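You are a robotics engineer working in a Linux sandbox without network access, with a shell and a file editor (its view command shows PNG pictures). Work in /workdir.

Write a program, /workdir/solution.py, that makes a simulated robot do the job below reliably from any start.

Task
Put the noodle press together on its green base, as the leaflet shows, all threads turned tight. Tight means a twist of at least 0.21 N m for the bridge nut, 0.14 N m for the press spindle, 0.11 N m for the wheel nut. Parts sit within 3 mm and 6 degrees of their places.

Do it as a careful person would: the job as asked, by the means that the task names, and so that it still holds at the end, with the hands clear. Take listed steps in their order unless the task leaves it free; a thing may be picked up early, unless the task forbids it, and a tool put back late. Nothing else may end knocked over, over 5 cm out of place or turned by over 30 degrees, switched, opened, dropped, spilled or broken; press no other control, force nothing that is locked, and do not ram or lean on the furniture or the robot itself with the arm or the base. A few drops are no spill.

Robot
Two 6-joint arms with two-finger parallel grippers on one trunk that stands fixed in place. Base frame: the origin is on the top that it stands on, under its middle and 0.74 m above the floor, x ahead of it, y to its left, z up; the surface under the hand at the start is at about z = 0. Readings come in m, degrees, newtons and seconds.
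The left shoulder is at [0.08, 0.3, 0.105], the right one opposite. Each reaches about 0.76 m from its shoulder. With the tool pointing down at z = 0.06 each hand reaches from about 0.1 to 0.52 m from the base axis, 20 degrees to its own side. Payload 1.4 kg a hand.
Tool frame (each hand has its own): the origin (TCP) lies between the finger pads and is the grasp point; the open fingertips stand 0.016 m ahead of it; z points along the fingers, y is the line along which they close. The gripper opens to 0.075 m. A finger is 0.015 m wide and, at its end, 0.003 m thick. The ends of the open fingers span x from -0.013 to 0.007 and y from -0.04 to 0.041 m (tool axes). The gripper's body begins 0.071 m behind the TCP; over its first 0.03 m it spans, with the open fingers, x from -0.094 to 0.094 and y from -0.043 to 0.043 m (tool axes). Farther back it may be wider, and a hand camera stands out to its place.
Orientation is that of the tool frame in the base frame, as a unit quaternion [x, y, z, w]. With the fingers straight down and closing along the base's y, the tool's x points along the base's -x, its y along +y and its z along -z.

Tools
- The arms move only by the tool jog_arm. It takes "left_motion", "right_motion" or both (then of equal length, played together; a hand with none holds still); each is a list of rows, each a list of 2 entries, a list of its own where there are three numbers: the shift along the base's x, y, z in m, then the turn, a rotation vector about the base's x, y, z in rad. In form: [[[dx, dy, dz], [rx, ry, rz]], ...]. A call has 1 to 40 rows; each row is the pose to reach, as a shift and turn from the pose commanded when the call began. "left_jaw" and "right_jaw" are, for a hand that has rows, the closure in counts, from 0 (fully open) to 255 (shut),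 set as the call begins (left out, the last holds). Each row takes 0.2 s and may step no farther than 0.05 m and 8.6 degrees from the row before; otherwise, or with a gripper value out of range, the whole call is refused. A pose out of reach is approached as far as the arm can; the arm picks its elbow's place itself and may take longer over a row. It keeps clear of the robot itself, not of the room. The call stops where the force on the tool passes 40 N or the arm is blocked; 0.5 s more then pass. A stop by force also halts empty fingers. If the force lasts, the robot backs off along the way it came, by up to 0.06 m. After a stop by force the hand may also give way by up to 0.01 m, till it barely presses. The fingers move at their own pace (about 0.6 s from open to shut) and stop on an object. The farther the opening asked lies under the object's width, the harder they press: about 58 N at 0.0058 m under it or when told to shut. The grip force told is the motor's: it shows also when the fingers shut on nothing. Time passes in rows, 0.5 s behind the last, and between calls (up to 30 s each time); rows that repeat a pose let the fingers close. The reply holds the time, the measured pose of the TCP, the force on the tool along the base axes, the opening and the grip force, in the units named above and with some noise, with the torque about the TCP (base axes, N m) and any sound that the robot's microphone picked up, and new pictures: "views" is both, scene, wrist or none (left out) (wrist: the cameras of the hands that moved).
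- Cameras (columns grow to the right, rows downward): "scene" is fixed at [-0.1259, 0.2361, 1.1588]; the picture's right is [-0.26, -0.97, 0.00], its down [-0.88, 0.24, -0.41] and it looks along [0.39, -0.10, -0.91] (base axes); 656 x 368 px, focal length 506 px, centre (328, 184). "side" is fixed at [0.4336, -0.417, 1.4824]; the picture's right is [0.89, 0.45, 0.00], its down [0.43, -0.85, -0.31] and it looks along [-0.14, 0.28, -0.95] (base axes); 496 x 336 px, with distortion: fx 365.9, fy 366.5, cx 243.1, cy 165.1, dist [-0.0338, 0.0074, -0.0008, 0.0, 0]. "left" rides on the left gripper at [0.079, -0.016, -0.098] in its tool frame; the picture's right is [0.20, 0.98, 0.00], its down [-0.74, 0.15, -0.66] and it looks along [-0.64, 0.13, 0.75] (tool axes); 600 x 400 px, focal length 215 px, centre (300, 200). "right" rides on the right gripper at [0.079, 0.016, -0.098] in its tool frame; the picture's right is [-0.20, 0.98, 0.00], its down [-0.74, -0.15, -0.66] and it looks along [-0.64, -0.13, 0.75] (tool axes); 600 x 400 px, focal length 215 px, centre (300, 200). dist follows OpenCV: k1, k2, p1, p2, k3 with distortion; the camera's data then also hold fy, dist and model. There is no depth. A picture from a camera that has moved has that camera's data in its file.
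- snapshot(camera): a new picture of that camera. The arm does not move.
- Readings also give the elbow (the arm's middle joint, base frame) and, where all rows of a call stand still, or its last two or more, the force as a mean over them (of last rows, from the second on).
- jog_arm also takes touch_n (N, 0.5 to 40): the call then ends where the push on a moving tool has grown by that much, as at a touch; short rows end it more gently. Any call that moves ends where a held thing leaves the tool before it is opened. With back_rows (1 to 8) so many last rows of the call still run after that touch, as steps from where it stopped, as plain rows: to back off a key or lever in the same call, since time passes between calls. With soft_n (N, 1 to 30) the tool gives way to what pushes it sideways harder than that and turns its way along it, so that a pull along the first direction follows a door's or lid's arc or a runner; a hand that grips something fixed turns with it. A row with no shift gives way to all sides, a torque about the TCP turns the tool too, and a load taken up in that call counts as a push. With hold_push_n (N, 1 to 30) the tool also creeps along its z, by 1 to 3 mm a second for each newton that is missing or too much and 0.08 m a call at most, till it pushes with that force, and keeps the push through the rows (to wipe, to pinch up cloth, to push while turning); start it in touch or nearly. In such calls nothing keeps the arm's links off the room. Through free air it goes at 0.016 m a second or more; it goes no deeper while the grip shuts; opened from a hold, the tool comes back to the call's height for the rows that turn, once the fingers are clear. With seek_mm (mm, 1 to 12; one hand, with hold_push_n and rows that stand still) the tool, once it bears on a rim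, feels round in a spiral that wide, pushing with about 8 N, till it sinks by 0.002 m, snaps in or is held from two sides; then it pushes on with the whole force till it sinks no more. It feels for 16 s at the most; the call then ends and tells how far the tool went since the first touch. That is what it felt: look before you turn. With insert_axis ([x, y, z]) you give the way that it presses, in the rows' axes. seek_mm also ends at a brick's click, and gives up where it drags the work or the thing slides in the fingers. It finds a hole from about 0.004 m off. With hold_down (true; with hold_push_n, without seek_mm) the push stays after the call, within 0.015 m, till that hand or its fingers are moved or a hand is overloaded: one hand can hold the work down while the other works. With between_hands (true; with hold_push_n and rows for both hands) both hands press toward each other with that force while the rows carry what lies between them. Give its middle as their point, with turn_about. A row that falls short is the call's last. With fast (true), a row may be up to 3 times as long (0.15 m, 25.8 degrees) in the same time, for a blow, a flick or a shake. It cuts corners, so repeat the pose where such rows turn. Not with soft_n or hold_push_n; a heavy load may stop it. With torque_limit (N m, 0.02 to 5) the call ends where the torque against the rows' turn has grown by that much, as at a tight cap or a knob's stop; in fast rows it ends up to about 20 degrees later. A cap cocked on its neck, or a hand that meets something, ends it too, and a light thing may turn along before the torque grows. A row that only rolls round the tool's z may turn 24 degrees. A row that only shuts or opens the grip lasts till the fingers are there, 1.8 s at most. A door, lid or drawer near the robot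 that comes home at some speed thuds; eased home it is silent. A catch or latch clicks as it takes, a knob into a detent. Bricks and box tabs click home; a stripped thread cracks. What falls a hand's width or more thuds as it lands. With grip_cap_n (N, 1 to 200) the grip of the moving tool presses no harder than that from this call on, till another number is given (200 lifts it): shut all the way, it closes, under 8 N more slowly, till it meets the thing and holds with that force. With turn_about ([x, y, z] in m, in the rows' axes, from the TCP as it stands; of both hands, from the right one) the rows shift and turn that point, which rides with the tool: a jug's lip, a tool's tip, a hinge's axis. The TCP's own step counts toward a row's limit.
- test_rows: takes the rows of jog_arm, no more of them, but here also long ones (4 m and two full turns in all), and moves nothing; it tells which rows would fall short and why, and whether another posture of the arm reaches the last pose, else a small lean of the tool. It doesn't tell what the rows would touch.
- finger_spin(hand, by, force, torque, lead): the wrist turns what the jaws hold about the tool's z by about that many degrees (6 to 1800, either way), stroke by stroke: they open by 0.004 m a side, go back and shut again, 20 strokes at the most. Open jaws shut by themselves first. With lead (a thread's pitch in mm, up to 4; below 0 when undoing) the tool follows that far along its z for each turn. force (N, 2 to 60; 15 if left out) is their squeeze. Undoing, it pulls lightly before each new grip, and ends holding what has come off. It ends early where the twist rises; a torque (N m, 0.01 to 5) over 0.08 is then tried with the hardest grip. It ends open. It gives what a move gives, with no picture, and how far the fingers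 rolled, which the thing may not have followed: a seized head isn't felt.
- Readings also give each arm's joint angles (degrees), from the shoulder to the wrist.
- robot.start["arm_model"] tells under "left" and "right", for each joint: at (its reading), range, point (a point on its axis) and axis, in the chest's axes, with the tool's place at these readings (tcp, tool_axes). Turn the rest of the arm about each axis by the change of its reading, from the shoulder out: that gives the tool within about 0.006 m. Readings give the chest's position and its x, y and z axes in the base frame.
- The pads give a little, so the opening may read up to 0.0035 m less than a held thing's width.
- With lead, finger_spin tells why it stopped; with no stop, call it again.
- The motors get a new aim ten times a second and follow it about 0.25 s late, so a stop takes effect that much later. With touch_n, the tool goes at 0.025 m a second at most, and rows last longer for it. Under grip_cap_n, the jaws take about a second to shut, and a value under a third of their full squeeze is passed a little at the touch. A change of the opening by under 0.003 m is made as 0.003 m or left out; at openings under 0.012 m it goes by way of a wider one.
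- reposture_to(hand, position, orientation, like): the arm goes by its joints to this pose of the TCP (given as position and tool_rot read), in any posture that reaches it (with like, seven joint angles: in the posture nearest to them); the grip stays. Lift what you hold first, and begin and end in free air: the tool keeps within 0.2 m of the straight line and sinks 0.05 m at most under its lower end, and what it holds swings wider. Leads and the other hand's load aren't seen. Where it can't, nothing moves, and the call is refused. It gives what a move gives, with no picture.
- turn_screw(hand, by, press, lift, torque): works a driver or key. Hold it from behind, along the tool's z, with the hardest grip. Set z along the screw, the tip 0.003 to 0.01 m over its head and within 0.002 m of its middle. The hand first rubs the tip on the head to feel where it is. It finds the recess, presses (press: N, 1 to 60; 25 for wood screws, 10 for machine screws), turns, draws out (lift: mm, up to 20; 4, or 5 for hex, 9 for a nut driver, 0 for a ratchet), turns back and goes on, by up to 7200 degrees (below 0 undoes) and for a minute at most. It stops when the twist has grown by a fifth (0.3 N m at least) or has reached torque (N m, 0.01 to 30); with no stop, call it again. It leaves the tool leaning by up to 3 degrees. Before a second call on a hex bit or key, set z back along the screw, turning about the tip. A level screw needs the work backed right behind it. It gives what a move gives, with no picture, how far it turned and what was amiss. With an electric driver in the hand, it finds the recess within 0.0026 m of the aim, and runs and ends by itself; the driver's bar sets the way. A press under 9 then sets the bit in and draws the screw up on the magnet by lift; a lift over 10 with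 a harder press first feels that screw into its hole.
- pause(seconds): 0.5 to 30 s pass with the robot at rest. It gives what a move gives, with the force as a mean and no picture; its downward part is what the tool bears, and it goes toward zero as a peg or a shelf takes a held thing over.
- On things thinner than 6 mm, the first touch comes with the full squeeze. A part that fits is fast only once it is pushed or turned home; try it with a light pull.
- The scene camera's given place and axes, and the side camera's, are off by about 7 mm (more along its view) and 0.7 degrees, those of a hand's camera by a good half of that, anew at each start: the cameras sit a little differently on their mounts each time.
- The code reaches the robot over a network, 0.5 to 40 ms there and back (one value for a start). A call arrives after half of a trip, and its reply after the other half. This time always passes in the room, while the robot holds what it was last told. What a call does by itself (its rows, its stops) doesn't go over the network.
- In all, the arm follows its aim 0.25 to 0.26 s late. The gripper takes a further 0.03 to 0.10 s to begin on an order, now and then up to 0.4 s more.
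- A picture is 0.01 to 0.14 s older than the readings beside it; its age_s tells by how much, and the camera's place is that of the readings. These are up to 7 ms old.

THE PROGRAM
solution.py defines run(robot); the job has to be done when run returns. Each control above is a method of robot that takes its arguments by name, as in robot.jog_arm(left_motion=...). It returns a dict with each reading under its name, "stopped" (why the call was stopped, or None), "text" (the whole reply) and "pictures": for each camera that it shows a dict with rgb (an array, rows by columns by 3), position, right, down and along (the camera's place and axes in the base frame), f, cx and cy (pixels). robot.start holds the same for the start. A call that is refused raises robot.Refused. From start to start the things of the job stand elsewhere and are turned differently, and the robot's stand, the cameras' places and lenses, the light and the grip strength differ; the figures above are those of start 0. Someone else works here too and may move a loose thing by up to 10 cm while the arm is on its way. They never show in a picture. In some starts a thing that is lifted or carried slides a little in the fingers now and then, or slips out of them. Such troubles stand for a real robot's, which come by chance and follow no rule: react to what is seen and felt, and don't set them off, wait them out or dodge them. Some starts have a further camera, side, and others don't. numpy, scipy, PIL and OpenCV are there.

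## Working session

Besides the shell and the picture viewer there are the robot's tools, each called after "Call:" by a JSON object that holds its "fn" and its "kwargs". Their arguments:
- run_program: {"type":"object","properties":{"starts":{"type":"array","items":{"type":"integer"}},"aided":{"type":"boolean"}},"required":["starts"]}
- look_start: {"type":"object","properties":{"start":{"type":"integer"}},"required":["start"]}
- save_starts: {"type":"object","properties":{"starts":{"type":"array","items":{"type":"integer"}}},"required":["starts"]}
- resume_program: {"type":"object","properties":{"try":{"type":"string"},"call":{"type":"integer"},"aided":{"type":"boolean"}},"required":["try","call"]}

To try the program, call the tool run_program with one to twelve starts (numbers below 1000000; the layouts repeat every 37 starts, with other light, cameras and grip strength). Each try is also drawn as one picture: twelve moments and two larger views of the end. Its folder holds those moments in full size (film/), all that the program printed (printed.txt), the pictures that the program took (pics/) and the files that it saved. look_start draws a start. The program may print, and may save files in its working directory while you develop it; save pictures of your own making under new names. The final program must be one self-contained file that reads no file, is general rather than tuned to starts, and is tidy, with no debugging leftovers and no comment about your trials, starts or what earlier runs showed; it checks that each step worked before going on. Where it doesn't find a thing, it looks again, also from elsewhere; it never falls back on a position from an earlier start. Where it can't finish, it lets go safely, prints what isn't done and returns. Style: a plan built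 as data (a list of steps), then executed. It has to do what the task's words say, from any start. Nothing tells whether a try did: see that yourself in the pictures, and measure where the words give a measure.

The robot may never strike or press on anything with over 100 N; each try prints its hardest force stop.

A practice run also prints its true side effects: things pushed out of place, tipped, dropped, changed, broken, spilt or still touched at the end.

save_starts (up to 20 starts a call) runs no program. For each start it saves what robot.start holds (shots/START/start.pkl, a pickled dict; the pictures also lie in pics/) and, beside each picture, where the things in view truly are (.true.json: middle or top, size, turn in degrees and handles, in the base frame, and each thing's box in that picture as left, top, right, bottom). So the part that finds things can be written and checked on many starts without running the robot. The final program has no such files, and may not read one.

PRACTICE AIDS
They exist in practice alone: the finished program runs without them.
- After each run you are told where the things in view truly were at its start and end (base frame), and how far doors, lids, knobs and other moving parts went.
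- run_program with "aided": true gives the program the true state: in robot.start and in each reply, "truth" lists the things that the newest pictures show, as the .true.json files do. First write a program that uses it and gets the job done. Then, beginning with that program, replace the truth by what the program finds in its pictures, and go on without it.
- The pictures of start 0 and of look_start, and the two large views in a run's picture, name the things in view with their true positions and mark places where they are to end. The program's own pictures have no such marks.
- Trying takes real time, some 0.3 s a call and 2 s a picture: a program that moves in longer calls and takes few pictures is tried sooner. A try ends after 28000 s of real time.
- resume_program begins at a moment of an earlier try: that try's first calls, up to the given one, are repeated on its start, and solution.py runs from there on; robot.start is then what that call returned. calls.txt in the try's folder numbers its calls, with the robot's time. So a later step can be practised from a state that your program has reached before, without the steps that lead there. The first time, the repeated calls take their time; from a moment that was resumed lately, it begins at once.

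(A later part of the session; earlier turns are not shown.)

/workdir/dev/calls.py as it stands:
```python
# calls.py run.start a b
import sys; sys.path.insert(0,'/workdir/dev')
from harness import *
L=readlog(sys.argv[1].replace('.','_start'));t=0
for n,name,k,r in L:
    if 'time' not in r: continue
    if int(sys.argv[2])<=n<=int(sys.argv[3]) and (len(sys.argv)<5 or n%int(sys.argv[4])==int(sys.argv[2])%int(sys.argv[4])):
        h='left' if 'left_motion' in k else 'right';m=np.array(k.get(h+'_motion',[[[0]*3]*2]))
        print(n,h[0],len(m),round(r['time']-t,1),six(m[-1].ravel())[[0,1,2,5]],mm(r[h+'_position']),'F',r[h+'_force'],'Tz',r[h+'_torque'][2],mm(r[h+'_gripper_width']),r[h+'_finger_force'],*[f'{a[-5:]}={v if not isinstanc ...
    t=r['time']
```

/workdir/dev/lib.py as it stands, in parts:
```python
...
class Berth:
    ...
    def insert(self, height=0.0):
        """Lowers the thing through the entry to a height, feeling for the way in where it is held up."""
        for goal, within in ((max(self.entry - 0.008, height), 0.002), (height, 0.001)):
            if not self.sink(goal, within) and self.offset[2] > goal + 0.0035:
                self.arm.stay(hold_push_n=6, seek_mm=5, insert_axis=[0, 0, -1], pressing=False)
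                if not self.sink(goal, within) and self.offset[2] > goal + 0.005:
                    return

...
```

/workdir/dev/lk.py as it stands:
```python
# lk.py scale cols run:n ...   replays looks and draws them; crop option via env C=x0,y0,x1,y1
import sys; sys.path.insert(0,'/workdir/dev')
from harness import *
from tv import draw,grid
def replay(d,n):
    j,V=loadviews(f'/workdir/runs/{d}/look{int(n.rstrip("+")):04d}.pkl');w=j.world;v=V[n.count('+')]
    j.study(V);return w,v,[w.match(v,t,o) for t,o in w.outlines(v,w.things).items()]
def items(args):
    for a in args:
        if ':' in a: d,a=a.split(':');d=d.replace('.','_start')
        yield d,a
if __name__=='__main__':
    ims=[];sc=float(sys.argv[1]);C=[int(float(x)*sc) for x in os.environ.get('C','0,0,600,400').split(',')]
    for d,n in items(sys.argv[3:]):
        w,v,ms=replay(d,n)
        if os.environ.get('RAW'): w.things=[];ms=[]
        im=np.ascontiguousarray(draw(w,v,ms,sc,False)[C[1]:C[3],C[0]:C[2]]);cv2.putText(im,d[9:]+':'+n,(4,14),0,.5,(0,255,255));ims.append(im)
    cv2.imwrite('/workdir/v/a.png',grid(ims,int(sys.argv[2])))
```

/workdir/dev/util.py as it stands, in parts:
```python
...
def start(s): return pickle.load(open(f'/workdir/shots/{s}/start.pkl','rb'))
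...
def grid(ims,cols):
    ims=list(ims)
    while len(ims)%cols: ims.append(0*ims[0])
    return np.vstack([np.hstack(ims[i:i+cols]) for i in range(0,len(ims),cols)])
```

```bash
cd /workdir; export OMP_NUM_THREADS=1; python dev/calls.py 018.5 374 402 | cut -c1-200; grep -A3 "STEP 11" runs/018_start[024]/notes.txt | grep choose; grep -A9 "STEP 11" runs/018_start[024]/notes.txt | grep picked; python dev/lk.py 1.1 2 018.5:385 385+ 395 395+ 400 400+
```

```text
374 l 1 0.7 [0. 0. 0. 0.] [522.  259.1  47.5] F [-0.7, -0.2, 0.1] Tz -0.01 44.0 0.0 views=wrist 
375 l 4 1.6 [  1.2   0.5 -14.7  -0. ] [524.4 259.3  33.6] F [-1.2, 0.2, 0.2] Tz 0.03 44.0 0.0 
376 l 1 1.0 [-1.2 -0.2 -1.  -0.1] [522.1 258.   27. ] F [5.4, 0.7, 0.8] Tz -0.01 44.0 0.1 
377 l 1 0.9 [1.  1.1 5.4 0.4] [523.1 258.9  32. ] F [3.6, 1.4, 1.1] Tz -0.03 44.0 0.1 
378 l 1 1.5 [0. 0. 0. 0.] [522.6 259.9  31.5] F [-1.1, -1.1, 0.1] Tz 0.03 25.6 52.0 cap_n=200 t_jaw=255 
379 l 6 1.7 [-0.3  1.  49.5  0.1] [520.5 261.6  74.4] F [0.1, 0.4, -2.3] Tz 0.01 25.6 52.6 
380 l 1 0.8 [0. 0. 0. 0.] [520.6 261.7  74.2] F [-0.3, -0.7, -2.9] Tz 0.02 25.6 51.6 views=wrist 
381 l 20 4.9 [-160.9 -310.4  196.7   24.6] [361.1 -44.  272.9] F [0.1, 1.6, -3.2] Tz -0.02 25.6 52.2 
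382 r 17 4.1 [ 69.8 356.2  45.1  90.8] [ 287.1 -130.8  336. ] F [0.5, -0.4, 0.0] Tz 0.02 40.0 0.1 
383 l 1 0.8 [0. 0. 0. 0.] [360.7 -44.3 272.8] F [0.5, 0.7, -2.1] Tz 0.06 25.6 52.7 views=wrist 
384 l 5 2.6 [ -2.5  -6.8 -13.8  -1.1] [358.5 -50.8 252.4] F [0.3, 0.1, -1.8] Tz 0.0 25.6 51.6 
385 l 1 0.7 [0. 0. 0. 0.] [358.5 -50.8 252.5] F [0.6, -1.0, -0.7] Tz 0.01 25.6 52.0 views=wrist 
386 l 4 2.4 [ 0.1 -0.2  0.8  0.1] [357.7 -52.1 252.4] F [2.1, -1.0, -0.4] Tz 0.0 25.6 52.2 
387 l 1 0.8 [ 0.9  1.1 -0.3  0.1] [358.5 -51.3 252.4] F [2.3, -1.6, -0.7] Tz -0.01 25.6 51.7 
388 l 5 1.5 [  0.1   0.2 -11.8  -0. ] [358.  -51.  246.3] F [0.7, -0.7, -0.4] Tz -0.01 25.6 51.7 
389 l 4 1.4 [ 0.3  0.2 -5.9 -0. ] [358.1 -50.1 244.7] F [1.1, -0.7, 1.1] Tz 0.12 25.6 52.0 
390 l 1 0.7 [ 0.1 -0.2 -4.2 -0. ] [358.6 -49.2 243.4] F [0.6, 0.1, 3.8] Tz 0.13 25.6 52.1 
391 l 1 0.8 [-0.3 -0.8 -3.  -0. ] [357.4 -49.9 242.5] F [0.6, 1.1, 3.9] Tz 0.11 25.6 51.6 
392 l 5 1.5 [  0.3  -0.4 -16.6  -0. ] [356.1 -49.7 240.7] F [0.1, 0.7, 7.8] Tz 0.14 25.5 51.8 
393 l 1 16.8 [0. 0. 0. 0.] [352.8 -47.8 236.3] F [-0.2, 1.8, 6.9] Tz 0.08 25.3 52.4 ush_n=6 ek_mm=5 _axis=[0, 0, -1] the left tool went since the first touch: [-0.0026, 0.0018, -0.0041]
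394 l 5 1.5 [  2.   -0.  -16.1  -0. ] [352.6 -47.3 235.4] F [-3.6, 4.1, 11.0] Tz 0.29 25.3 51.8 
395 l 1 0.8 [0. 0. 0. 0.] [352.6 -47.3 235.4] F [-3.2, 4.4, 9.9] Tz 0.3 25.3 51.4 views=wrist 
396 l 6 2.7 [-1.9  0.7 46.5  0.2] [351.2 -47.5 237.3] F [0.1, -0.6, -3.3] Tz -0.09 25.3 52.1 
397 r 17 3.9 [ -71.5 -354.7  -46.5  -90.4] [ 216.2 -485.   287.7] F [0.7, 0.8, -1.3] Tz 0.01 40.0 0.0 
398 l 14 3.4 [ 7.3 -4.2 31.8  1.7] [335.9 -23.3 247.5] F [-3.5, 4.6, -4.2] Tz 0.15 25.2 51.9 
399 r 15 3.8 [ 36.4 353.7 -46.8 -13.9] [ 251.8 -132.8  241.8] F [0.2, -1.1, 1.5] Tz 0.02 40.0 0.1 
400 l 1 0.7 [0. 0. 0. 0.] [336.  -23.4 247.6] F [-3.1, 3.4, -4.2] Tz 0.15 25.2 51.7 views=wrist 
401 l 10 3.7 [  5.9  -9.6 -17.7   3.2] [362.8 -58.7 270. ] F [1.2, -0.5, 0.8] Tz -0.01 0.0 40.1 left hand out of reach, approached as far as the arm can: row 8 (row 8: joint 4 
402 l 19 4.3 [-147.1  544.2   19.5  106.1] [215.7 485.5 290.5] F [0.9, -0.2, 2.2] Tz 0.0 0.0 40.1 
runs/018_start0/notes.txt-394 choose left 40 
runs/018_start2/notes.txt-369 choose left 30 
runs/018_start4/notes.txt-376 choose left 40 
runs/018_start0/notes.txt-405 STATE picked 26.1 t=699
runs/018_start2/notes.txt-380 STATE picked 26.2 t=680
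runs/018_start4/notes.txt-386 STATE picked 26.2 t=661
```

View /workdir/v/a.png

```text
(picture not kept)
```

```bash
cd /workdir; export OMP_NUM_THREADS=1; python dev/calls.py 018.0 361 364 | cut -c1-170; sed -n '/STEP 12/,/STEP 13/p' runs/018_start0/notes.txt | grep -v look | awk '/twist/{printf "%s:%s/%d ",$1,$3,$4;next} /torque grew/{printf "%s! ",$1;next} {print substr($0,1,100)}'; python dev/calls.py 018.2 440 452 | cut -c1-170;  python dev/calls.py 018.2 680 686 | cut -c1-170
```

```text
361 r 1 0.7 [ 0.4  0.7  2.1 -0.1] [ 486.6 -188.8   53.7] F [0.2, 0.5, -0.9] Tz 0.0 39.9 0.1 
362 r 1 1.0 [0. 0. 0. 0.] [ 486.2 -188.8   54. ] F [0.4, 0.1, 0.5] Tz 0.03 22.2 58.3 cap_n=200 t_jaw=255 
363 r 8 2.2 [-0.1 -0.1 78.   0. ] [ 486.1 -189.   128.5] F [-0.3, -0.5, -0.1] Tz -0.02 0.0 43.9 stopped in row 8 (right hand): the held thing left the tool; the commanded
364 r 15 3.7 [-59.5  -7.5  68.1 -76.2] [ 427.3 -195.5  196.2] F [-0.3, -0.4, -0.4] Tz 0.05 0.0 44.2 
STEP 12 bridge nut
422 choose right 42 [ 0.3  -0.16]
432 STATE picked 26.8 t=743
449 choose left 46 
460 STATE picked 26.8 t=783
470 inserted [-0.2 -0.5  6.9] 0 [-1.4, -1.3, 2.4] 0.01 27.1 57.4
473 pulled [-0.1  1.1  7.1] -111 [-5.6, -2.2, -8.9] 0.07 26.8 57.8
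478 !! left hand out of reach, approached as far as the arm can: row 3 (row 3: joint 4 at its end (1
478 STATE screw t=817
stroke left 42 105
529:0.05/29 533! 539:0.24/32 544:0.23/36 549:0.11/41 554:0.10/57 559:0.14/58 564:0.15/58 569:0.14/58 574:0.18/57 579:0.13/58 584:0.20/57 589:0.17/57 594:0.21/57 599:0.15/58 604:0.20/57 610:0.22/57 615:0.22/58 620:0.15/58 625:0.15/58 630:0.18/58 635:0.22/57 640:0.13/57 645:0.17/57 650:0.22/58 655:0.23/57 660:0.19/57 665:0.21/58 670:0.21/58 675:0.20/58 680:0.23/57 685:0.20/58 690:0.23/57 695:0.22/57 700:0.16/57 705:0.23/57 710:0.20/58 715:0.21/57 720:0.20/58 725:0.19/58 730:0.23/58 735:0.20/58 740:0.19/57 745:0.21/57 750:0.24/57 755:0.20/57 760:0.23/57 765:0.23/58 770:0.20/58 775:0.22/58 780:0.23/57 785:0.23/57 790:0.23/57 795:0.22/58 800:0.24/57 805:0.24/57 810:0.21/57 815:0.25/58 820:0.22/58 825:0.29/58 830:0.28/58 830 TIGHT 3068 [ 1.9  0.4 -0. ] -17 [1.6, -0.9, 1.2] 0.26 27.0 58.4
PLACED bridge nut [([0.36, 0.132, 0.207], 0, [0.197, 0.217])]
835 STATE done 12 t=1458
STEP 13 bridge nut
440 l 19 4.5 [ -4.6 -20.3   1.1 114.5] [355.8 322.  234.6] F [-2.1, 0.3, -2.9] Tz 0.0 39.8 0.0 t_jaw=119 
441 l 23 5.7 [   4.1   19.4   -1.6 -114.7] [359.5 340.9 233.2] F [-1.1, -1.1, -0.2] Tz 0.04 27.0 29.9 cap_n=33.75 limit=0.15 t_jaw=255 
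442 l 19 4.6 [ -4.6 -20.3   1.1 114.5] [354.6 320.1 233.5] F [-0.5, 1.6, -1.1] Tz 0.0 39.9 0.1 t_jaw=119 
443 l 23 6.1 [   5.4   21.5   -0.9 -114.2] [359.  341.8 232.1] F [-1.2, -1.3, -0.6] Tz 0.03 27.2 30.4 cap_n=33.75 limit=0.15 t_jaw=255 
444 l 19 4.5 [ -4.6 -20.3   1.1 114.5] [355.7 321.3 234.2] F [-0.3, -0.1, -1.7] Tz -0.06 40.1 0.0 t_jaw=119 
445 l 23 6.1 [   4.1   20.2   -1.9 -114.6] [359.8 340.5 233.4] F [-1.8, -1.9, -1.3] Tz 0.05 27.2 33.3 cap_n=33.75 limit=0.15 t_jaw=255 
446 l 19 4.5 [ -4.6 -20.3   1.1 114.5] [355.3 320.9 232.8] F [-1.1, 0.6, -1.7] Tz 0.0 40.1 0.0 t_jaw=119 
447 l 23 7.4 [   4.6   20.8   -0.9 -114.8] [359.4 341.  231.8] F [1.1, -1.3, 0.5] Tz 0.09 27.0 34.4 cap_n=33.75 limit=0.15 t_jaw=255 
448 l 19 4.5 [ -4.6 -20.3   1.1 114.5] [355.8 321.7 233.3] F [-1.6, 2.0, -1.8] Tz -0.04 39.9 0.0 t_jaw=119 
449 l 8 2.5 [ -1.4   3.    4.6 -19.7] [355.  325.8 238.3] F [0.6, -0.6, 0.1] Tz 0.02 26.9 33.6 cap_n=33.75 t_jaw=255 
450 l 1 0.7 [0. 0. 0. 0.] [355.  325.8 238.3] F [0.6, -0.4, 0.5] Tz 0.05 26.9 33.4 
451 l 1 0.8 [0. 0. 0. 0.] [355.  325.8 238.3] F [0.1, -0.3, 1.2] Tz 0.0 26.9 33.4 
452 l 1 0.7 [0. 0. 0. 0.] [355.  325.8 238.3] F [1.6, -0.1, 0.9] Tz 0.05 26.9 33.5 
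680 l 1 0.7 [ 0.6  0.   1.8 -0. ] [345.7 230.4 236.8] F [-0.6, 0.1, -1.2] Tz 0.0 42.0 0.1 
681 l 26 10.9 [  11.6   26.1    0.7 -114.7] [356.3 256.5 235.9] F [-0.3, 0.0, -0.5] Tz 0.05 25.3 19.5 cap_n=24.23 limit=0.1 t_jaw=255 
682 l 21 4.9 [-11.7 -26.1   0.2 114.5] [344.  229.1 235.7] F [1.0, 2.1, -0.3] Tz 0.01 38.4 0.1 t_jaw=126 
683 l 1 0.8 [1.6 1.3 2.  0.2] [345.7 230.4 238.1] F [0.0, 2.3, -1.3] Tz -0.04 38.4 0.1 
684 l 26 9.7 [  11.5   26.6   -1.3 -114.6] [356.9 256.7 238. ] F [-0.8, -1.0, -0.1] Tz 0.05 25.2 21.7 cap_n=24.23 limit=0.1 t_jaw=255 
685 l 21 4.7 [-11.5 -26.5   0.6 114.6] [345.8 231.2 237.1] F [-0.3, 0.8, -0.9] Tz 0.02 38.2 0.0 t_jaw=126 
686 l 26 9.3 [  11.4   25.9   -0.7 -114.5] [357.  257.  236.5] F [0.7, -1.5, -0.4] Tz 0.05 25.2 22.2 cap_n=24.23 limit=0.1 t_jaw=255 
```

```bash
cd /workdir; for s in 0 2 4; do echo; echo "== $s"; sed -n "/STEP 1$([ $s = 0 ] && echo 3 || echo 2)/,\$p" runs/018_start$s/notes.txt | awk '/twist/{printf "%s:%s/%d ",$1,$3,$4;next} /torque grew/{printf "%s! ",$1;next} /stroke|STATE screw/{printf "%s | ",$0} /STATE done/{print}'; done; grep "STATE done" runs/018_start4/notes.txt | awk '{printf "%s ",$5}'; grep "STATE survey" runs/018_start4/notes.txt
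```

```text
== 0
865 STATE screw t=1509 | stroke right 42 100 | 906:0.08/34 915:0.03/33 921! 927:0.19/32 932:0.16/33 937:0.18/45 942:0.27/58 947:0.29/57 952:0.24/57 957:0.30/58 962 STATE done 13 t=1816
1098 STATE screw t=2036 | stroke right 65 120 | 1134! 1139:0.03/21 1147! 1153:0.19/21 1158:0.28/25 1163:0.23/27 1168 STATE done 14 t=2344
1201 STATE done 15 t=2395
1230 STATE screw t=2445 | stroke left 46 85 | 1241:0.06/16 1248:0.04/17 1294! 1300:0.11/16 1305:0.15/21 1310:0.18/28 1315:0.21/34 1320:0.23/35 1325 STATE done 16 t=2787

== 2
425 STATE screw t=763 | stroke left 42 115 | 452:0.03/33 474! 480:0.13/30 485:0.19/36 490:0.27/48 495:0.30/57 500:0.34/58 505 STATE done 12 t=1033
554 STATE screw t=1118 | stroke left 42 120 | 596! 602:0.27/35 607:0.23/36 612:0.27/42 617:0.32/58 622:0.28/57 627 STATE done 13 t=1382
671 STATE screw t=1457 | stroke left 65 115 | 688! 694:0.04/22 724! 730:0.16/20 735:0.20/27 740:0.27/32 745 STATE done 14 t=1792
773 STATE done 15 t=1842
804 STATE screw t=1895 | stroke left 42 95 | 856! 862:0.17/17 867:0.16/22 872:0.14/25 877:0.12/32 882:0.13/34 887:0.21/50 892:0.24/58 897 STATE done 16 t=2224

== 4
429 STATE screw t=735 | stroke left 46 115 | 461:0.06/29 482! 487:0.06/27 489! 494:0.13/29 499:0.16/40 504:0.22/50 509:0.19/50 514:0.21/50 519:0.27/51 524:0.24/51 530:0.26/50 535:0.38/50 540:0.21/51 545:0.28/50 550 STATE done 12 t=1061
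579 STATE screw t=1113 | stroke right 46 115 | 593:0.04/30 606:0.07/29 632! 637:0.09/29 639! 644:0.30/31 650:0.22/40 655:0.32/51 660 STATE done 13 t=1392
698 STATE screw t=1456 | stroke left 65 125 | 742! 748:0.15/23 754:0.21/30 759:0.29/31 764 STATE done 14 t=1760
800 STATE done 15 t=1813
825 STATE screw t=1861 | stroke left 42 80 | 887! 892:0.15/19 897:0.14/23 902:0.20/30 907:0.17/31 912:0.23/41 917 STATE done 16 t=2197
t=142 t=196 t=250 t=301 t=357 t=396 t=441 t=494 t=543 t=595 t=642 t=686 t=1061 t=1392 t=1760 t=1813 t=2197 37 STATE survey t=73
```

```bash
cd /workdir; cat dev/t13.py | head -60; cat dev/util.py | head -40; ls shots | tr '\n' ' '; ls dev cache | tr '\n' ' '
```

```text
from tv import *
from util import start
for q in [*SURVEY,PARK]:
    L=link_poses('left',q);b=place_balls(L[-1],hand_balls('left',0.075));print(L[-1][:3,3].round(3),(b[:,2]-b[:,3]).min().round(3),(L[-1]@camera_mount('left'))[:3,3].round(2))
class Fake:
    def __init__(s,n): s.start=start(n);s.P={h:tool_pose(h,read_joints(h,s.start)) for h in SIDE};s.rows=0;s.low=9;s.lee=9;s.n=0
    def snapshot(s,camera): return s.start
    def jog_arm(s,**k):
        s.n+=1
        for h in SIDE:
            if h+'_motion' in k:
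                r=np.array(k[h+'_motion']).reshape(-1,6);P=nudged(s.P[h],r);d=step_between(np.r_[s.P[h][None],P[:-1]],P);assert length(d[:,:3]).max()<0.05 and length(d[:,3:]).max()<0.15
                s.P[h]=P[-1];s.rows+=len(r);s.lee=min(s.lee,joint_leeway(solve_joints(h,P)).min()/DEG)
                if s.n>2: s.low=min(s.low,P[:,2,3].min())
        o=dict(s.start,stopped=None)
        for h in SIDE:
            q=solve_joints(h,s.P[h])/DEG;g=SIDE[h];o[h+'_joint angles']=[-g*q[0],q[1],0,q[2],q[3],g*q[4]+90,-g*q[5]];o[h+'_position']=s.P[h][:3,3];o[h+'_tool_rot']=Rotation.from_matrix(s.P[h][:3,:3]).as_quat()
        return o
if __name__=='__main__':
  for n in (0,1,25,27,30):
    f=Fake(n);t=time.time();Job(f).gather();print(n,f.n,f.rows,round(f.low,3),round(f.lee,1),round(time.time()-t,1))
import numpy as np, cv2, pickle, json, glob
def start(s): return pickle.load(open(f'/workdir/shots/{s}/start.pkl','rb'))
def truth(s):
    seen={}
    for f in sorted(glob.glob(f'/workdir/shots/{s%37}/pics/*.true.json')):
        for t in json.load(open(f))['things']: seen[(t['name'],tuple(t['centre']))]=t
    return list(seen.values())
def proj(p,P):
    R=np.array([p['right'],p['down'],p['along']]);c=(P-p['position'])@R.T
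    z=np.maximum(c[...,2],1e-4);x,y=c[...,0]/z,c[...,1]/z
    if 'dist' in p:
        k1,k2,p1,p2,k3=p['dist'];r=x*x+y*y;k=1+k1*r+k2*r*r+k3*r**3
        x,y=x*k+2*p1*x*y+p2*(r+2*x*x),y*k+p1*(r+2*y*y)+2*p2*x*y
    return np.stack([p['f']*x+p['cx'],p.get('fy',p['f'])*y+p['cy']],-1)
def top(p,z=0,res=0.003):
    X,Y=np.meshgrid(np.arange(0.95,-0.1,-res),np.arange(0.87,-0.87,-res),indexing='ij')
    uv=proj(p,np.stack([X,Y,0*X+z],-1)).astype(np.float32)-0.5
    return cv2.remap(p['rgb'][...,::-1],uv[...,0],uv[...,1],cv2.INTER_LINEAR)
def grid(ims,cols):
    ims=list(ims)
    while len(ims)%cols: ims.append(0*ims[0])
    return np.vstack([np.hstack(ims[i:i+cols]) for i in range(0,len(ims),cols)])
0 1 10 11 12 13 14 15 16 17 18 19 2 20 21 22 23 24 25 26 27 28 29 3 30 31 32 33 34 35 36 4 5 6 7 8 9 cache: 006_start10.pkl 006_start11.pkl 006_start2.pkl 006_start3.pkl 006_start4.pkl 006_start5.pkl 006_start6.pkl 006_start7.pkl 006_start8.pkl 006_start9.pkl 015_start0.pkl 015_start1.pkl 015_start2.pkl 015_start3.pkl  dev: __pycache__ build.sh calls.py col.py crop.py devsol.py dims.py dims2.py dims3.py dims4.py ed.py ex.py exp.py fing.pkl fing0.py fing1.py harness.py kin.py kin0.py lag.py lib.py lk.py mont.py ov0.py poses.pkl survey_opt.py surveys.py t1.py t10.py t11.py t12.py t13.py t14.py t15.py t2.py t20.py t21.py t22.py t23.py t3.py t4.py t5.py t6.py t7.py t8.py t9.py tv.py twist.py util.py wall.py ws.py zoom.py 
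```

```bash
cd /workdir; sed -n '60,153p' src/10_geom.py; sed -n '1,75p' src/20_shapes.py
```

```text
def length(vectors):
    return np.sqrt((vectors * vectors).sum(-1))


def unit(vectors):
    return vectors / np.maximum(length(vectors), 1e-12)[..., None]


def yaw_of(pose):
    return np.arctan2(pose[..., 1, 0], pose[..., 0, 0])


def wrap(angle, period=2 * np.pi):
    return (angle + period / 2) % period - period / 2


def ramp(value, zero, one):
    return np.clip((value - zero) / (one - zero), 0, 1)


# ---------------------------------------------------------------- arm kinematics

SIDE = {"left": 1.0, "right": -1.0}
OTHER = {"left": "right", "right": "left"}
JOINT_LOW = np.array([-148, -85, 26, -88, -80, -118]) * DEG
JOINT_HIGH = np.array([148, 118, 172, 88, 80, 118]) * DEG
JOINT_STIFFNESS = np.array([80.0, 80, 80, 10, 10, 10])
JOINT_AXES = (2, 1, 1, 1, 2, 0)
SHOULDER, UPPER_ARM, FOREARM, WRIST = 0.02, 0.264, (0.245, 0.06), 0.074
FLANGE = shift(0.1663, 0, -0.044) @ turn(1, np.pi / 2)
FULL_OPENING = 0.075


def arm_root(hand):
    return np.array([0.06, 0.3 * SIDE[hand], 0.105])


def link_poses(hand, q):
    """Poses of the six links and of the tool."""
    links = [shift(*arm_root(hand)) @ turn(2, q[..., 0])]
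    links.append(links[-1] @ shift(SHOULDER) @ turn(1, q[..., 1]))
    links.append(links[-1] @ shift(z=UPPER_ARM) @ turn(1, q[..., 2] - np.pi / 2))
    links.append(links[-1] @ shift(FOREARM[0], 0, FOREARM[1]) @ turn(1, q[..., 3]))
    links.append(links[-1] @ shift(WRIST) @ turn(2, q[..., 4]))
    links.append(links[-1] @ turn(0, q[..., 5]))
    return links + [links[-1] @ FLANGE]


def tool_pose(hand, q):
    return link_poses(hand, q)[-1]


def joint_twists(links):
    axes = np.array([link[:3, axis] for link, axis in zip(links, JOINT_AXES)])
    points = np.array([link[:3, 3] for link in links[:6]])
    return np.c_[np.cross(points, axes), axes].T


def solve_joints(hand, tool):
    """Joint angles for tool poses; a pose that is too far gives a stretched elbow, past its limit."""
    wrist = tool @ inverse(FLANGE)
    at = wrist[..., :3, 3] - arm_root(hand)
    swing = np.arctan2(at[..., 1], at[..., 0])
    local = turn(2, -swing) @ wrist
    pitch = np.arctan2(-local[..., 2, 0], local[..., 0, 0])
    out = np.hypot(at[..., 0], at[..., 1]) - SHOULDER - WRIST * np.cos(pitch)
    high = at[..., 2] + WRIST * np.sin(pitch)
    fore = np.hypot(*FOREARM)
    bend = np.arccos(np.clip((out**2 + high**2 - UPPER_ARM**2 - fore**2) / (2 * UPPER_ARM * fore), -1, 1))
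    shoulder = np.arctan2(out, high) - np.arctan2(fore * np.sin(bend), UPPER_ARM + fore * np.cos(bend))
    elbow = bend + np.arctan2(FOREARM[1], FOREARM[0])
    return np.stack([swing, shoulder, elbow, pitch + np.pi / 2 - shoulder - elbow,
                     np.arcsin(np.clip(local[..., 1, 0], -1, 1)),
                     np.arctan2(-local[..., 1, 2], local[..., 1, 1])], -1)


def joint_leeway(q):
    return np.minimum(q - JOINT_LOW, JOINT_HIGH - q).min(-1)


def read_joints(hand, reply):
    """Joint angles from a reply, sharpened by its finer reading of the tool's position."""
    told, side = reply[hand + "_joint angles"], SIDE[hand]
    q = np.array([-side * told[0], told[1], told[3], told[4], side * (told[5] - 90), -side * told[6]]) * DEG
    links = link_poses(hand, q)
    pose = make_pose(reply[hand + "_position"], Rotation.from_quat(reply[hand + "_tool_rot"]).as_matrix())
    weight = 1 / np.repeat([0.12 * MM, 0.05 * DEG], 3)
    slope = weight[:, None] * np.linalg.solve(twists(np.eye(3), pose[:3, 3]), joint_twists(links))
    return q + np.linalg.solve(slope.T @ slope + np.eye(6) / (0.035 * DEG) ** 2,
                               slope.T @ (weight * step_between(links[-1], pose)))


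# ---------------------------------------------------------------- the things

Piece = namedtuple("Piece", "colour x half radius low high bevel bore")


def tube(colour, radius, low, high, bevel=0.8, bore=0.0, x=0.0):
    """A round piece about the z axis; sizes in mm."""
    return Piece(colour, x * MM, None, radius * MM, low * MM, high * MM, bevel * MM, bore * MM)


def slab(colour, half_x, half_y, low, high, bevel=0.8, x=0.0):
    return Piece(colour, x * MM, (half_x * MM, half_y * MM), 0.0, low * MM, high * MM, bevel * MM, 0.0)


ROD_X = 82.3
SHAPES = {
    "base": [slab("green", 109.6, 69.5, 4, 17.6, 2.5), tube("green", 56, 16, 22, bore=53),
             tube("steel", 3.95, 18, 211.5, 2, x=ROD_X), tube("steel", 3.95, 18, 211.5, 2, x=-ROD_X)],
    "drip pan": [tube("rim", 51.9, 0, 16, bore=49.5)],
    "noodle sieve": [tube("rim", 47.5, 0, 25.5, bore=44.9)],
    "short pillar": [tube("dark", 11.62, 0, 54.8, 0.5)],
    "tall pillar": [tube("dark", 11.62, 0, 99.6, 0.5)],
    "barrel yoke": [slab("green", 96.6, 15, 0, 9.4, 0.2), tube("green", 34.7, 0, 10, 0.5, bore=21),
                    tube("green", 32.6, 8, 15.8, 1.4, bore=28)],
    "noodle die": [tube("brass", 27.4, 0, 13.7, 1.3)],
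    "dough barrel": [tube("brass", 23.9, 0, 15, 1.2), tube("brass", 25.25, 12, 58, 0.2), tube("brass", 27.2, 54, 60, 0.3)],
    "wooden plunger": [tube("wood", 20.25, 0, 78.5, 1.4)],
    "thrust pad": [tube("brass", 9.6, 0, 17.6, 1.5)],
    "press bridge": [slab("green", 96.5, 14.8, 0, 13.3, 0.2), tube("brass", 13.1, 12.8, 23.5, 0.5)],
    "bridge nut": [tube("brass", 14, 0, 19.9, 1.9)],
    "press spindle": [tube("steel", 4.8, 0, 32), tube("steel", 12.9, 29.5, 49, 1.3), tube("steel", 6.8, 47, 57.5),
                      tube("steel", 2.9, 56, 71)],
    "hand wheel": [tube("red", 45.5, 0, 11.6, 4.3, bore=36)],
    "wheel nut": [tube("dark", 11.8, 0, 15.8, 2.3)],
    "wooden block": [tube("wood", 27.7, 0, 36, 0.5)],
    "leaflet": [slab("", 152, 215, -5, 3, x=150), slab("", 60, 215, -160, 0, x=80)],
    "foot plate": [slab("", 37, 101, 0, 18)],
    "mast foot": [tube("", 57, 0, 90)],
}


def colour_of(kind):
    """The main colour of a kind; things without one are only obstacles."""
    return SHAPES[kind][0].colour


# Outline of the left gripper as its camera sees it (tool frame, mm; the right one is its mirror
# image).  The key tells which way a line slides as the jaws open.
GRIPPER_OUTLINE = {
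    1: [[(-27.9, 20.6, -70.2), (7.4, 22.4, -69.55), (8.2, 21.5, -50.6), (8.3, 6.2, -15.1), (7.8, 1.6, 13.0)],
        [(6.9, -0.4, 13.5), (-5.9, -1.2, 9.7), (-50.0, 1.2, -42.2)],
        [(8.1, -24.0, -65.1), (7.7, -34.0, -65.2)], [(4.0, -35.5, -65.8), (-8.0, -35.5, -65.8)]],
    -1: [[(7.8, -1.6, 13.0), (8.3, -6.2, -15.1), (8.3, -23.3, -56.1), (8.3, -23.3, -63.7), (-24.0, -23.1, -63.8)],
         [(-50.0, -1.2, -42.2), (-5.9, 1.2, 9.7), (6.9, 0.4, 13.5)]],
    0: [[(0.6, -3.0, -71.55), (0.8, -26.0, -71.6)]],
}
# Convex blocks of the gripper that hide things from its camera: (slide, corners).
FINGER = np.array([(8.3, 23.3, -70), (8.3, 23.3, -53), (8, 1.6, 13.5), (7, 0, 13.5), (-6, -1, 10), (-70, 0, -66),
                   (8.3, 0, -70), (-70, 23, -70)])
GRIPPER_BLOCKS = [(1, FINGER), (-1, FINGER * [1, -1, 1]),
                  (1, np.array([(x, y, z) for x in (-25, 8.3) for y in (-35.5, 23) for z in (-72, -65)])),
                  (0, np.array([(x, y, z) for x in (-80, 0.8) for y in (-42, 42) for z in (-105, -71.5)]))]


def on_gripper(hand, points, slide, opening):
    """Points of the tables above in the tool's frame."""
    return (np.asarray(points) * MM + [0, slide * opening / 2, 0]) * [1, SIDE[hand], 1]


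def gripper_contour(hand, opening):
    """Points on the gripper's outline and the outline's direction there."""
    points, tangents = [], []
    for slide, lines in GRIPPER_OUTLINE.items():
        for line in lines:
            corners = on_gripper(hand, line, slide, opening)
```

```bash
cd /workdir; cat src/40_find.py
```

```text
# ---------------------------------------------------------------- finding things

Sighting = namedtuple("Sighting", "view kind pixel point pose overlap")
STOCK = {"base": 1, "barrel yoke": 1, "press bridge": 1, "hand wheel": 1, "dough barrel": 1, "noodle die": 1,
         "wooden plunger": 1, "wooden block": 1, "tall pillar": 2, "short pillar": 2, "wheel nut": 1,
         "bridge nut": 2, "thrust pad": 1, "noodle sieve": 1, "drip pan": 1, "press spindle": 1}


def paints_of(kind):
    return frozenset(piece.colour for piece in SHAPES[kind]) - SHINY


def piece_corners(piece):
    angles = np.arange(16) * np.pi / 8
    rim = (np.array([(1, 1), (1, -1), (-1, 1), (-1, -1)]) * piece.half if piece.half
           else piece.radius * np.c_[np.cos(angles), np.sin(angles)]) + [piece.x, 0]
    return np.vstack([np.c_[rim, np.full(len(rim), height)] for height in (piece.low, piece.high)])


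@lru_cache(None)
def corners_of(kind):
    """Points that span a thing's painted pieces."""
    return np.vstack([piece_corners(piece) for piece in SHAPES[kind] if piece.colour in paints_of(kind)])


def blobs(view, paints):
    """Convex outlines of the patches of some colours that the view shows whole."""
    smooth = cv2.GaussianBlur(view.rgb, (0, 0), 0.7)
    mask = ((sum(likeness(colour, smooth) for colour in paints) > 0.5) & (view.open > 1.5)).astype(np.uint8)
    mask = cv2.morphologyEx(mask, cv2.MORPH_CLOSE, np.ones((3, 3), np.uint8))
    outlines = []
    for contour in cv2.findContours(mask, cv2.RETR_EXTERNAL, cv2.CHAIN_APPROX_NONE)[0]:
        if cv2.contourArea(contour) > 12 and view.is_open(contour[:, 0], 2.9).mean() > 0.85:
            outlines.append(cv2.convexHull(np.float32(contour + [[0.5, -0.4], [-0.4, 0.5], [1.4, 0.5], [0.5, 1.4]]).reshape(-1, 2)))
    return outlines


def centroid(outline):
    moments = cv2.moments(outline)
    return np.array([moments["m10"], moments["m01"]]) / max(moments["m00"], 1e-9)


def on_plane(camera, rays, height):
    """Where rays (camera's frame) meet a level plane."""
    rays = rays @ np.swapaxes(camera[..., :3, :3], -1, -2)
    eye = camera[..., None, :3, 3]
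    return eye + rays * ((height - eye[..., 2]) / np.minimum(rays[..., 2], -1e-3))[..., None]


@lru_cache(None)
def attitudes(kind):
    """The ways to rest on the table, centred on the origin: upright, on the side, upside down."""
    piece = max(SHAPES[kind], key=lambda piece: piece.half[1] if piece.half else piece.radius)
    heights = np.array([height_of(kind) / 2, piece.half[1] if piece.half else piece.radius, height_of(kind) / 2])
    return shift(z=heights) @ turn(0, np.array([0, 90, 180]) * DEG) @ shift(z=-heights[0])


def explain(view, camera, outline, kind, attitude):
    """Sightings that take a patch for a thing which rests on the table in this attitude."""
    corners, pixel, height, yaws = corners_of(kind), centroid(outline), middle_of(kind, attitude)[2], [0]
    height = min(height, carry(attitude, corners)[:, 2].max() / 2)
    spot = on_plane(camera, view.rays(pixel[None]), height)[0]
    if length(spot[:2] - [0.35, 0]) > 0.9 or length(spot - camera[:3, 3]) > 3 * camera[2, 3]:
        return
    if has_heading(kind, attitude):
        _, sides, angle = cv2.minAreaRect(np.float32(on_plane(camera, view.rays(outline[:, 0]), height)[:, :2]))
        yaws = [angle + 90 * (sides[0] < sides[1])] if SHAPES[kind][0].half else angle + np.arange(4) * 45
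    for yaw in yaws:
        pose = shift(*spot[:2]) @ turn(2, yaw * DEG) @ attitude
        for _ in range(2):
            drawn = cv2.convexHull(np.float32(view.project(carry(inverse(camera) @ pose, corners))))
            pose[:3, 3] += spot - on_plane(camera, view.rays(centroid(drawn)[None]), height)[0]
        shared = cv2.intersectConvexConvex(outline, drawn)[0]
        overlap = shared / (cv2.contourArea(outline) + cv2.contourArea(drawn) - shared)
        yield Sighting(view, kind, pixel, carry(inverse(pose), spot[None])[0], pose, overlap)


def sightings(world, view, kinds, least_overlap, tumbled=False):
    """Every way to explain one of the view's patches as a thing resting on the table."""
    camera = world.camera_at(view)[0]
    return [sighting for paints in dict.fromkeys(filter(None, map(paints_of, kinds)))
            for outline, kind in product(blobs(view, paints), kinds) if paints_of(kind) == paints
            for attitude in attitudes(kind)[:3 if tumbled else 1]
            for sighting in explain(view, camera, outline, kind, attitude) if sighting.overlap > least_overlap]


def guess_wrist(world, hand, own, others):
    """Sets an arm's errors to the wrist offsets under which the sightings agree best."""
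    offsets = np.mgrid[-10:10.1:1.0, -7:7.1:1.0, -10.5:10.6:1.5].reshape(3, -1).T * DEG
    doubt = arm_doubt(hand)
    errors = offsets @ np.linalg.solve(doubt[3:6, 3:6], doubt[3:6])
    cameras = {view: true_links(hand, view.stances[hand].q, errors)[-1] @ world.mount(hand)
               for view in {sighting.view for sighting in own}}
    spots = [on_plane(cameras[s.view], s.view.rays(s.pixel[None]), s.point[2])[:, 0] for s in own]
    spots += [carry(s.pose, s.point[None]) for s in others]
    score = -0.1 * ((offsets / ARM_SPREAD[3:6]) ** 2).sum(1)
    for (i, first), (j, second) in product(enumerate(own), enumerate(own + others)):
        if i < j and first.kind == second.kind and first.view is not second.view:
            score += first.overlap * second.overlap / (1 + (length(spots[i] - spots[j]) / 0.015) ** 2)
    world.belief.mean[world.belief.index["arm", hand]] = errors[score.argmax()]


def agreeing_groups(found, radius):
    """Groups of sightings of one thing, the best first; a patch counts only once."""
    groups = []
    while found:
        spots, kinds = np.array([s.pose[:2, 3] for s in found]), np.array([s.kind for s in found])
        closeness = np.maximum(1 - (length(spots[:, None] - spots) / radius) ** 2, 0) * (kinds[:, None] == kinds)
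        best = closeness[np.argmax(closeness @ np.array([s.overlap for s in found]) ** 4)]
        groups.append([s for s, close in zip(found, best) if close > 0])
        used = {(s.view, tuple(s.pixel)) for s in groups[-1]}
        found = [s for s in found if (s.view, tuple(s.pixel)) not in used]
    return groups


def missing(world, kind):
    return sum(thing.kind == kind for thing in world.things) < STOCK[kind]


def has_room(world, kind, pose, but=None):
    return all(piece_distance(piece, middle_of(kind, inverse(world.pose(thing)) @ pose)) > 0.008
               and not (piece.bore and length((world.pose(thing) - pose)[:3, 3]) < 0.02)
               for thing in world.present if thing is not but for piece in SHAPES[thing.kind])


def has_heading(kind, pose):
    return SHAPES[kind][0].half or abs(pose[2, 2]) < 0.5


def resting_spread(kind, pose, millimetres, degrees):
    return spread_of([millimetres, millimetres, 0.05], [0.03, 0.03, degrees if has_heading(kind, pose) else 0.03])


def map_table(world, views):
    """Calibrates the arms and finds the coloured things, all from a round of views."""
    for hand in SIDE:
        world.fit_mount([view for view in views if view.camera == hand])
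    start = world.belief.mean.copy()
    found = {view: sightings(world, view, STOCK, 0.55) for view in views}
    trusted = set(world.mounts) - set(SIDE)
    for hand in 2 * sorted(SIDE, key=lambda hand: -sum(len(found[view]) for view in views if view.camera == hand)):
        guess_wrist(world, hand, [s for view in views if view.camera == hand for s in found[view]],
                    [s for view in views if view.camera in trusted - {hand} for s in found[view]])
        found.update({view: sightings(world, view, STOCK, 0.62) for view in views if view.camera == hand})
        trusted.add(hand)
    matches = []
    groups = agreeing_groups([s for view in views for s in found[view]], 0.03)
    for group in sorted(groups, key=lambda group: colour_of(group[0].kind) != "green"):
        kind = group[0].kind
        if len(group) >= 3 and missing(world, kind) and has_room(world, kind, group[0].pose):
            pose = max(group, key=lambda s: s.overlap).pose
            thing = world.add(kind, pose, resting_spread(kind, pose, 30, 4))
            matches += [Match(s.view, thing, np.tile(s.point, (2, 1)), np.eye(2), s.pixel, np.full(2, 0.04), None)
                        for s in group]
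    prior = world.prior()
    prior[0][:len(start)] = start
    world.adjust(prior, matches, 5.0)
    world.fit(views, prior=prior)


def find_leaflet(world, views, base):
    """The leaflet leans behind the base; it is where the views show dense print."""
    pose = world.pose(base)
    behind = pose @ turn(2, np.pi / 2 * np.sign(pose[0, 1]))
    back, aside, yaw = np.mgrid[0.15:0.31:0.008, -0.16:0.161:0.01, -16:16.1:2].reshape(3, -1)
    poses = behind @ shift(back, aside, 0.004) @ turn(2, yaw * DEG) @ turn(1, -60 * DEG)
    face = [(up, side, 0) for up in (0.03, 0.1, 0.17, 0.24) for side in (-0.185, -0.09, 0, 0.09, 0.185)]
    frame = [(-0.02, side, 0) for _, side, _ in face[:5]] + [(up, side, 0) for up, _, _ in face[::5] for side in (-0.23, 0.23)]
    score = 0.0
    for view in views:
        grey = view.rgb.mean(2)
        ink = cv2.morphologyEx(grey, cv2.MORPH_BLACKHAT, np.ones((7, 7), np.uint8)) > 0.2
        ink = cv2.morphologyEx(np.float32(ink), cv2.MORPH_CLOSE, np.ones((15, 15), np.uint8))
        pixels = view.project(carry(inverse(world.camera_at(view)[0]) @ poses, np.array(face + frame)))
        shown = view.is_open(pixels)
        score = score + ((sample(cv2.GaussianBlur(ink, (0, 0), 3), pixels) - 0.3) * shown) @ np.r_[np.ones(len(face)), -np.ones(len(frame))]
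    return world.add("leaflet", poses[score.argmax()], spread_of(1, 1))


GRID = 2 * MM
TABLE = np.array([(-0.02, -0.9), (0.9, 0.9)])


def unexplained(world, view, camera):
    """Pixels that show neither the robot, nor a known thing, nor anything colourful."""
    rgb = cv2.blur(view.rgb, (5, 5))
    taken = np.uint8((rgb.min(2) < 0.72 * rgb.max(2)) | (view.open < 2))
    for thing in world.present:
        for piece in SHAPES[thing.kind]:
            corners = carry(inverse(camera) @ world.thing_at(thing, view.stances)[0], piece_corners(piece))
            if (corners[:, 2] > 0.02).any():
                cv2.fillConvexPoly(taken, cv2.convexHull(np.int32(view.project(corners[corners[:, 2] > 0.02]))), 1)
    return np.float32(1 - cv2.dilate(taken, np.ones((7, 7), np.uint8)))


def level_map(world, views, spots, feature):
    """A feature of the views, averaged over them on a level grid of spots."""
    total, weights = 0.0, 1.0
    for view in views:
        camera = world.camera_at(view)[0]
        seen = carry(inverse(camera), spots)
        pixels = view.project(seen)
        coarse = spots[::4, ::4]
        hidden = balls_hide(world.robot_balls(view), camera[:3, 3], coarse.reshape(-1, 3)).reshape(coarse.shape[:2])
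        weight = (sample(unexplained(world, view, camera), pixels) * cv2.resize(np.float32(~hidden), spots.shape[1::-1])
                  * (seen[..., 2] > 0.02) * (view.focal[0] / 200) * camera[2, 3] ** 2 / length(seen) ** 3)
        total, weights = total + weight * feature(view.rgb.mean(2), pixels), weights + weight
    return total / weights


def ridges(grey, pixels):
    raised = cv2.morphologyEx(cv2.GaussianBlur(grey, (0, 0), 0.6), cv2.MORPH_TOPHAT, np.ones((5, 5), np.uint8))
    return sample(raised**2 / (raised**2 + 0.05**2), pixels)


def edge_directions(grey, pixels):
    """Edges as complex numbers whose angle is twice that of their normal."""
    slopes = np.gradient(cv2.GaussianBlur(sample(grey, pixels), (0, 0), 0.6))
    slope = slopes[0] + 1j * slopes[1]
    return slope**2 / (np.abs(slope) ** 2 + 0.04**2)


def shiny_guesses(world, views, kind, middle, reach):
    """The likeliest poses of a steel thing within reach of a place on the table."""
    low, high = np.maximum(middle - reach, TABLE[0]), np.minimum(middle + reach, TABLE[1])
    x, y = np.mgrid[low[0]:high[0]:GRID, low[1]:high[1]:GRID]
    cells, piece = np.moveaxis(np.mgrid[-30:31, -30:31], 0, -1) * GRID, SHAPES[kind][0]
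    if piece.colour == "rim":
        field = level_map(world, views, np.dstack([x, y, 0 * x + piece.high]), ridges)
        off = (length(cells) - (piece.radius + piece.bore) / 2) / (2.5 * MM)
        ring = (1 - off**2) * np.exp(-off**2 / 2)
        poses, scores = [np.eye(4)], [cv2.filter2D(field, -1, ring / ring.clip(0).sum())]
    else:
        field = level_map(world, views, np.dstack([x, y, 0 * x + 0.013]), edge_directions)
        poses, scores = turn(2, np.arange(24) * 15 * DEG) @ attitudes(kind)[1], []
        for pose in poses:
            local = carry(inverse(pose), np.dstack([cells, np.full(cells.shape[:2], 0.013)]))
            away = np.min([piece_distance(piece, local) for piece in SHAPES[kind]], 0)
            slopes = np.gradient(cv2.GaussianBlur(ramp(away, GRID / 2, -GRID / 2), (0, 0), 0.8))
            edge = (slopes[0] + 1j * slopes[1]) ** 2
            edge /= np.abs(edge).sum()
            scores.append(sum(cv2.filter2D(np.float32(part(field)), -1, part(edge) - cv2.GaussianBlur(part(edge), (0, 0), 8))
                              for part in (np.real, np.imag)))
    best, guesses = np.max(scores, 0), []
    for _ in range(12):
        cell = best.argmax()
        guesses.append(shift(x.flat[cell], y.flat[cell]) @ poses[np.argmax([score.flat[cell] for score in scores])])
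        best[np.hypot(x - x.flat[cell], y - y.flat[cell]) < 0.04] = -np.inf
    return guesses


def align_spokes(world, views, wheel):
    """Turns the wheel's frame so that a spoke lies along its x."""
    angles, wave = np.arange(120) * 3 * DEG, 0
    ring = np.c_[np.cos(angles), np.sin(angles), 0 * angles + 0.25] * 26 * MM
    for view in views:
        seen = carry(inverse(world.camera_at(view)[0]) @ world.thing_at(wheel, view.stances)[0], ring)
        pixels = view.project(seen)
        red = likeness("red", sample(view.rgb, pixels[None]))[0]
        wave += ((red - 0.4) * view.is_open(pixels) * np.exp(6j * angles) / length(seen) ** 2).sum()
    wheel.anchor = wheel.anchor @ turn(2, np.angle(wave) / 6)


def end_for_end(kind, pose):
    """A lying thing turned round about its thickest piece."""
    piece = max(SHAPES[kind], key=lambda piece: piece.radius)
    pivot = shift(*carry(pose, UP[None] * (piece.low + piece.high) / 2)[0])
    return pivot @ turn(2, np.pi) @ inverse(pivot) @ pose


NEARBY, ANYWHERE = 0.14, 2.0


def least_support(kind):
    """The support from which a thing counts as found; bare steel shows poorly against the table."""
    return 0.35 if colour_of(kind) == "steel" else 0.5


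def locate(world, views, thing, reach, to_beat, tumbled=False, ruled_out=()):
    """Seeks a thing in the views, within reach of where it was; tells whether it is found."""
    kind, last = thing.kind, middle_of(thing.kind, world.pose(thing))[:2]
    if paints_of(kind):
        groups = agreeing_groups([s for view in views for s in sightings(world, view, [kind], 0.55, tumbled)], 0.02)
        guesses = [s.pose for group in groups for s in sorted(group, key=lambda s: -s.overlap)[:5 if tumbled else 1]]
    else:
        guesses = shiny_guesses(world, views, kind, last.clip(*TABLE), reach + 0.06)
    guesses = [pose for pose in guesses if length(middle_of(kind, pose)[:2] - last) < reach and has_room(world, kind, pose, thing)
               and all(length(middle_of(kind, pose) - place) > 0.025 for place in ruled_out)][:12]
    guesses.sort(key=lambda pose: -round(pose[2, 2]))
    if not world.try_poses(views, thing, guesses, spread_of([2.5, 2.5, 0.05], [0.03, 0.03, 5]), to_beat):
        return False
    thing.lost = False
    return True
```

```bash
cd /workdir; export OMP_NUM_THREADS=1; python - <<'E'
import sys; sys.path.insert(0,'dev')
from util import *
cv2.imwrite('v/a.png',grid([start(s)['pictures']['scene']['rgb'][...,::-1] for s in (27,31,29,32)],2))
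E
```

```text
(no output)
```

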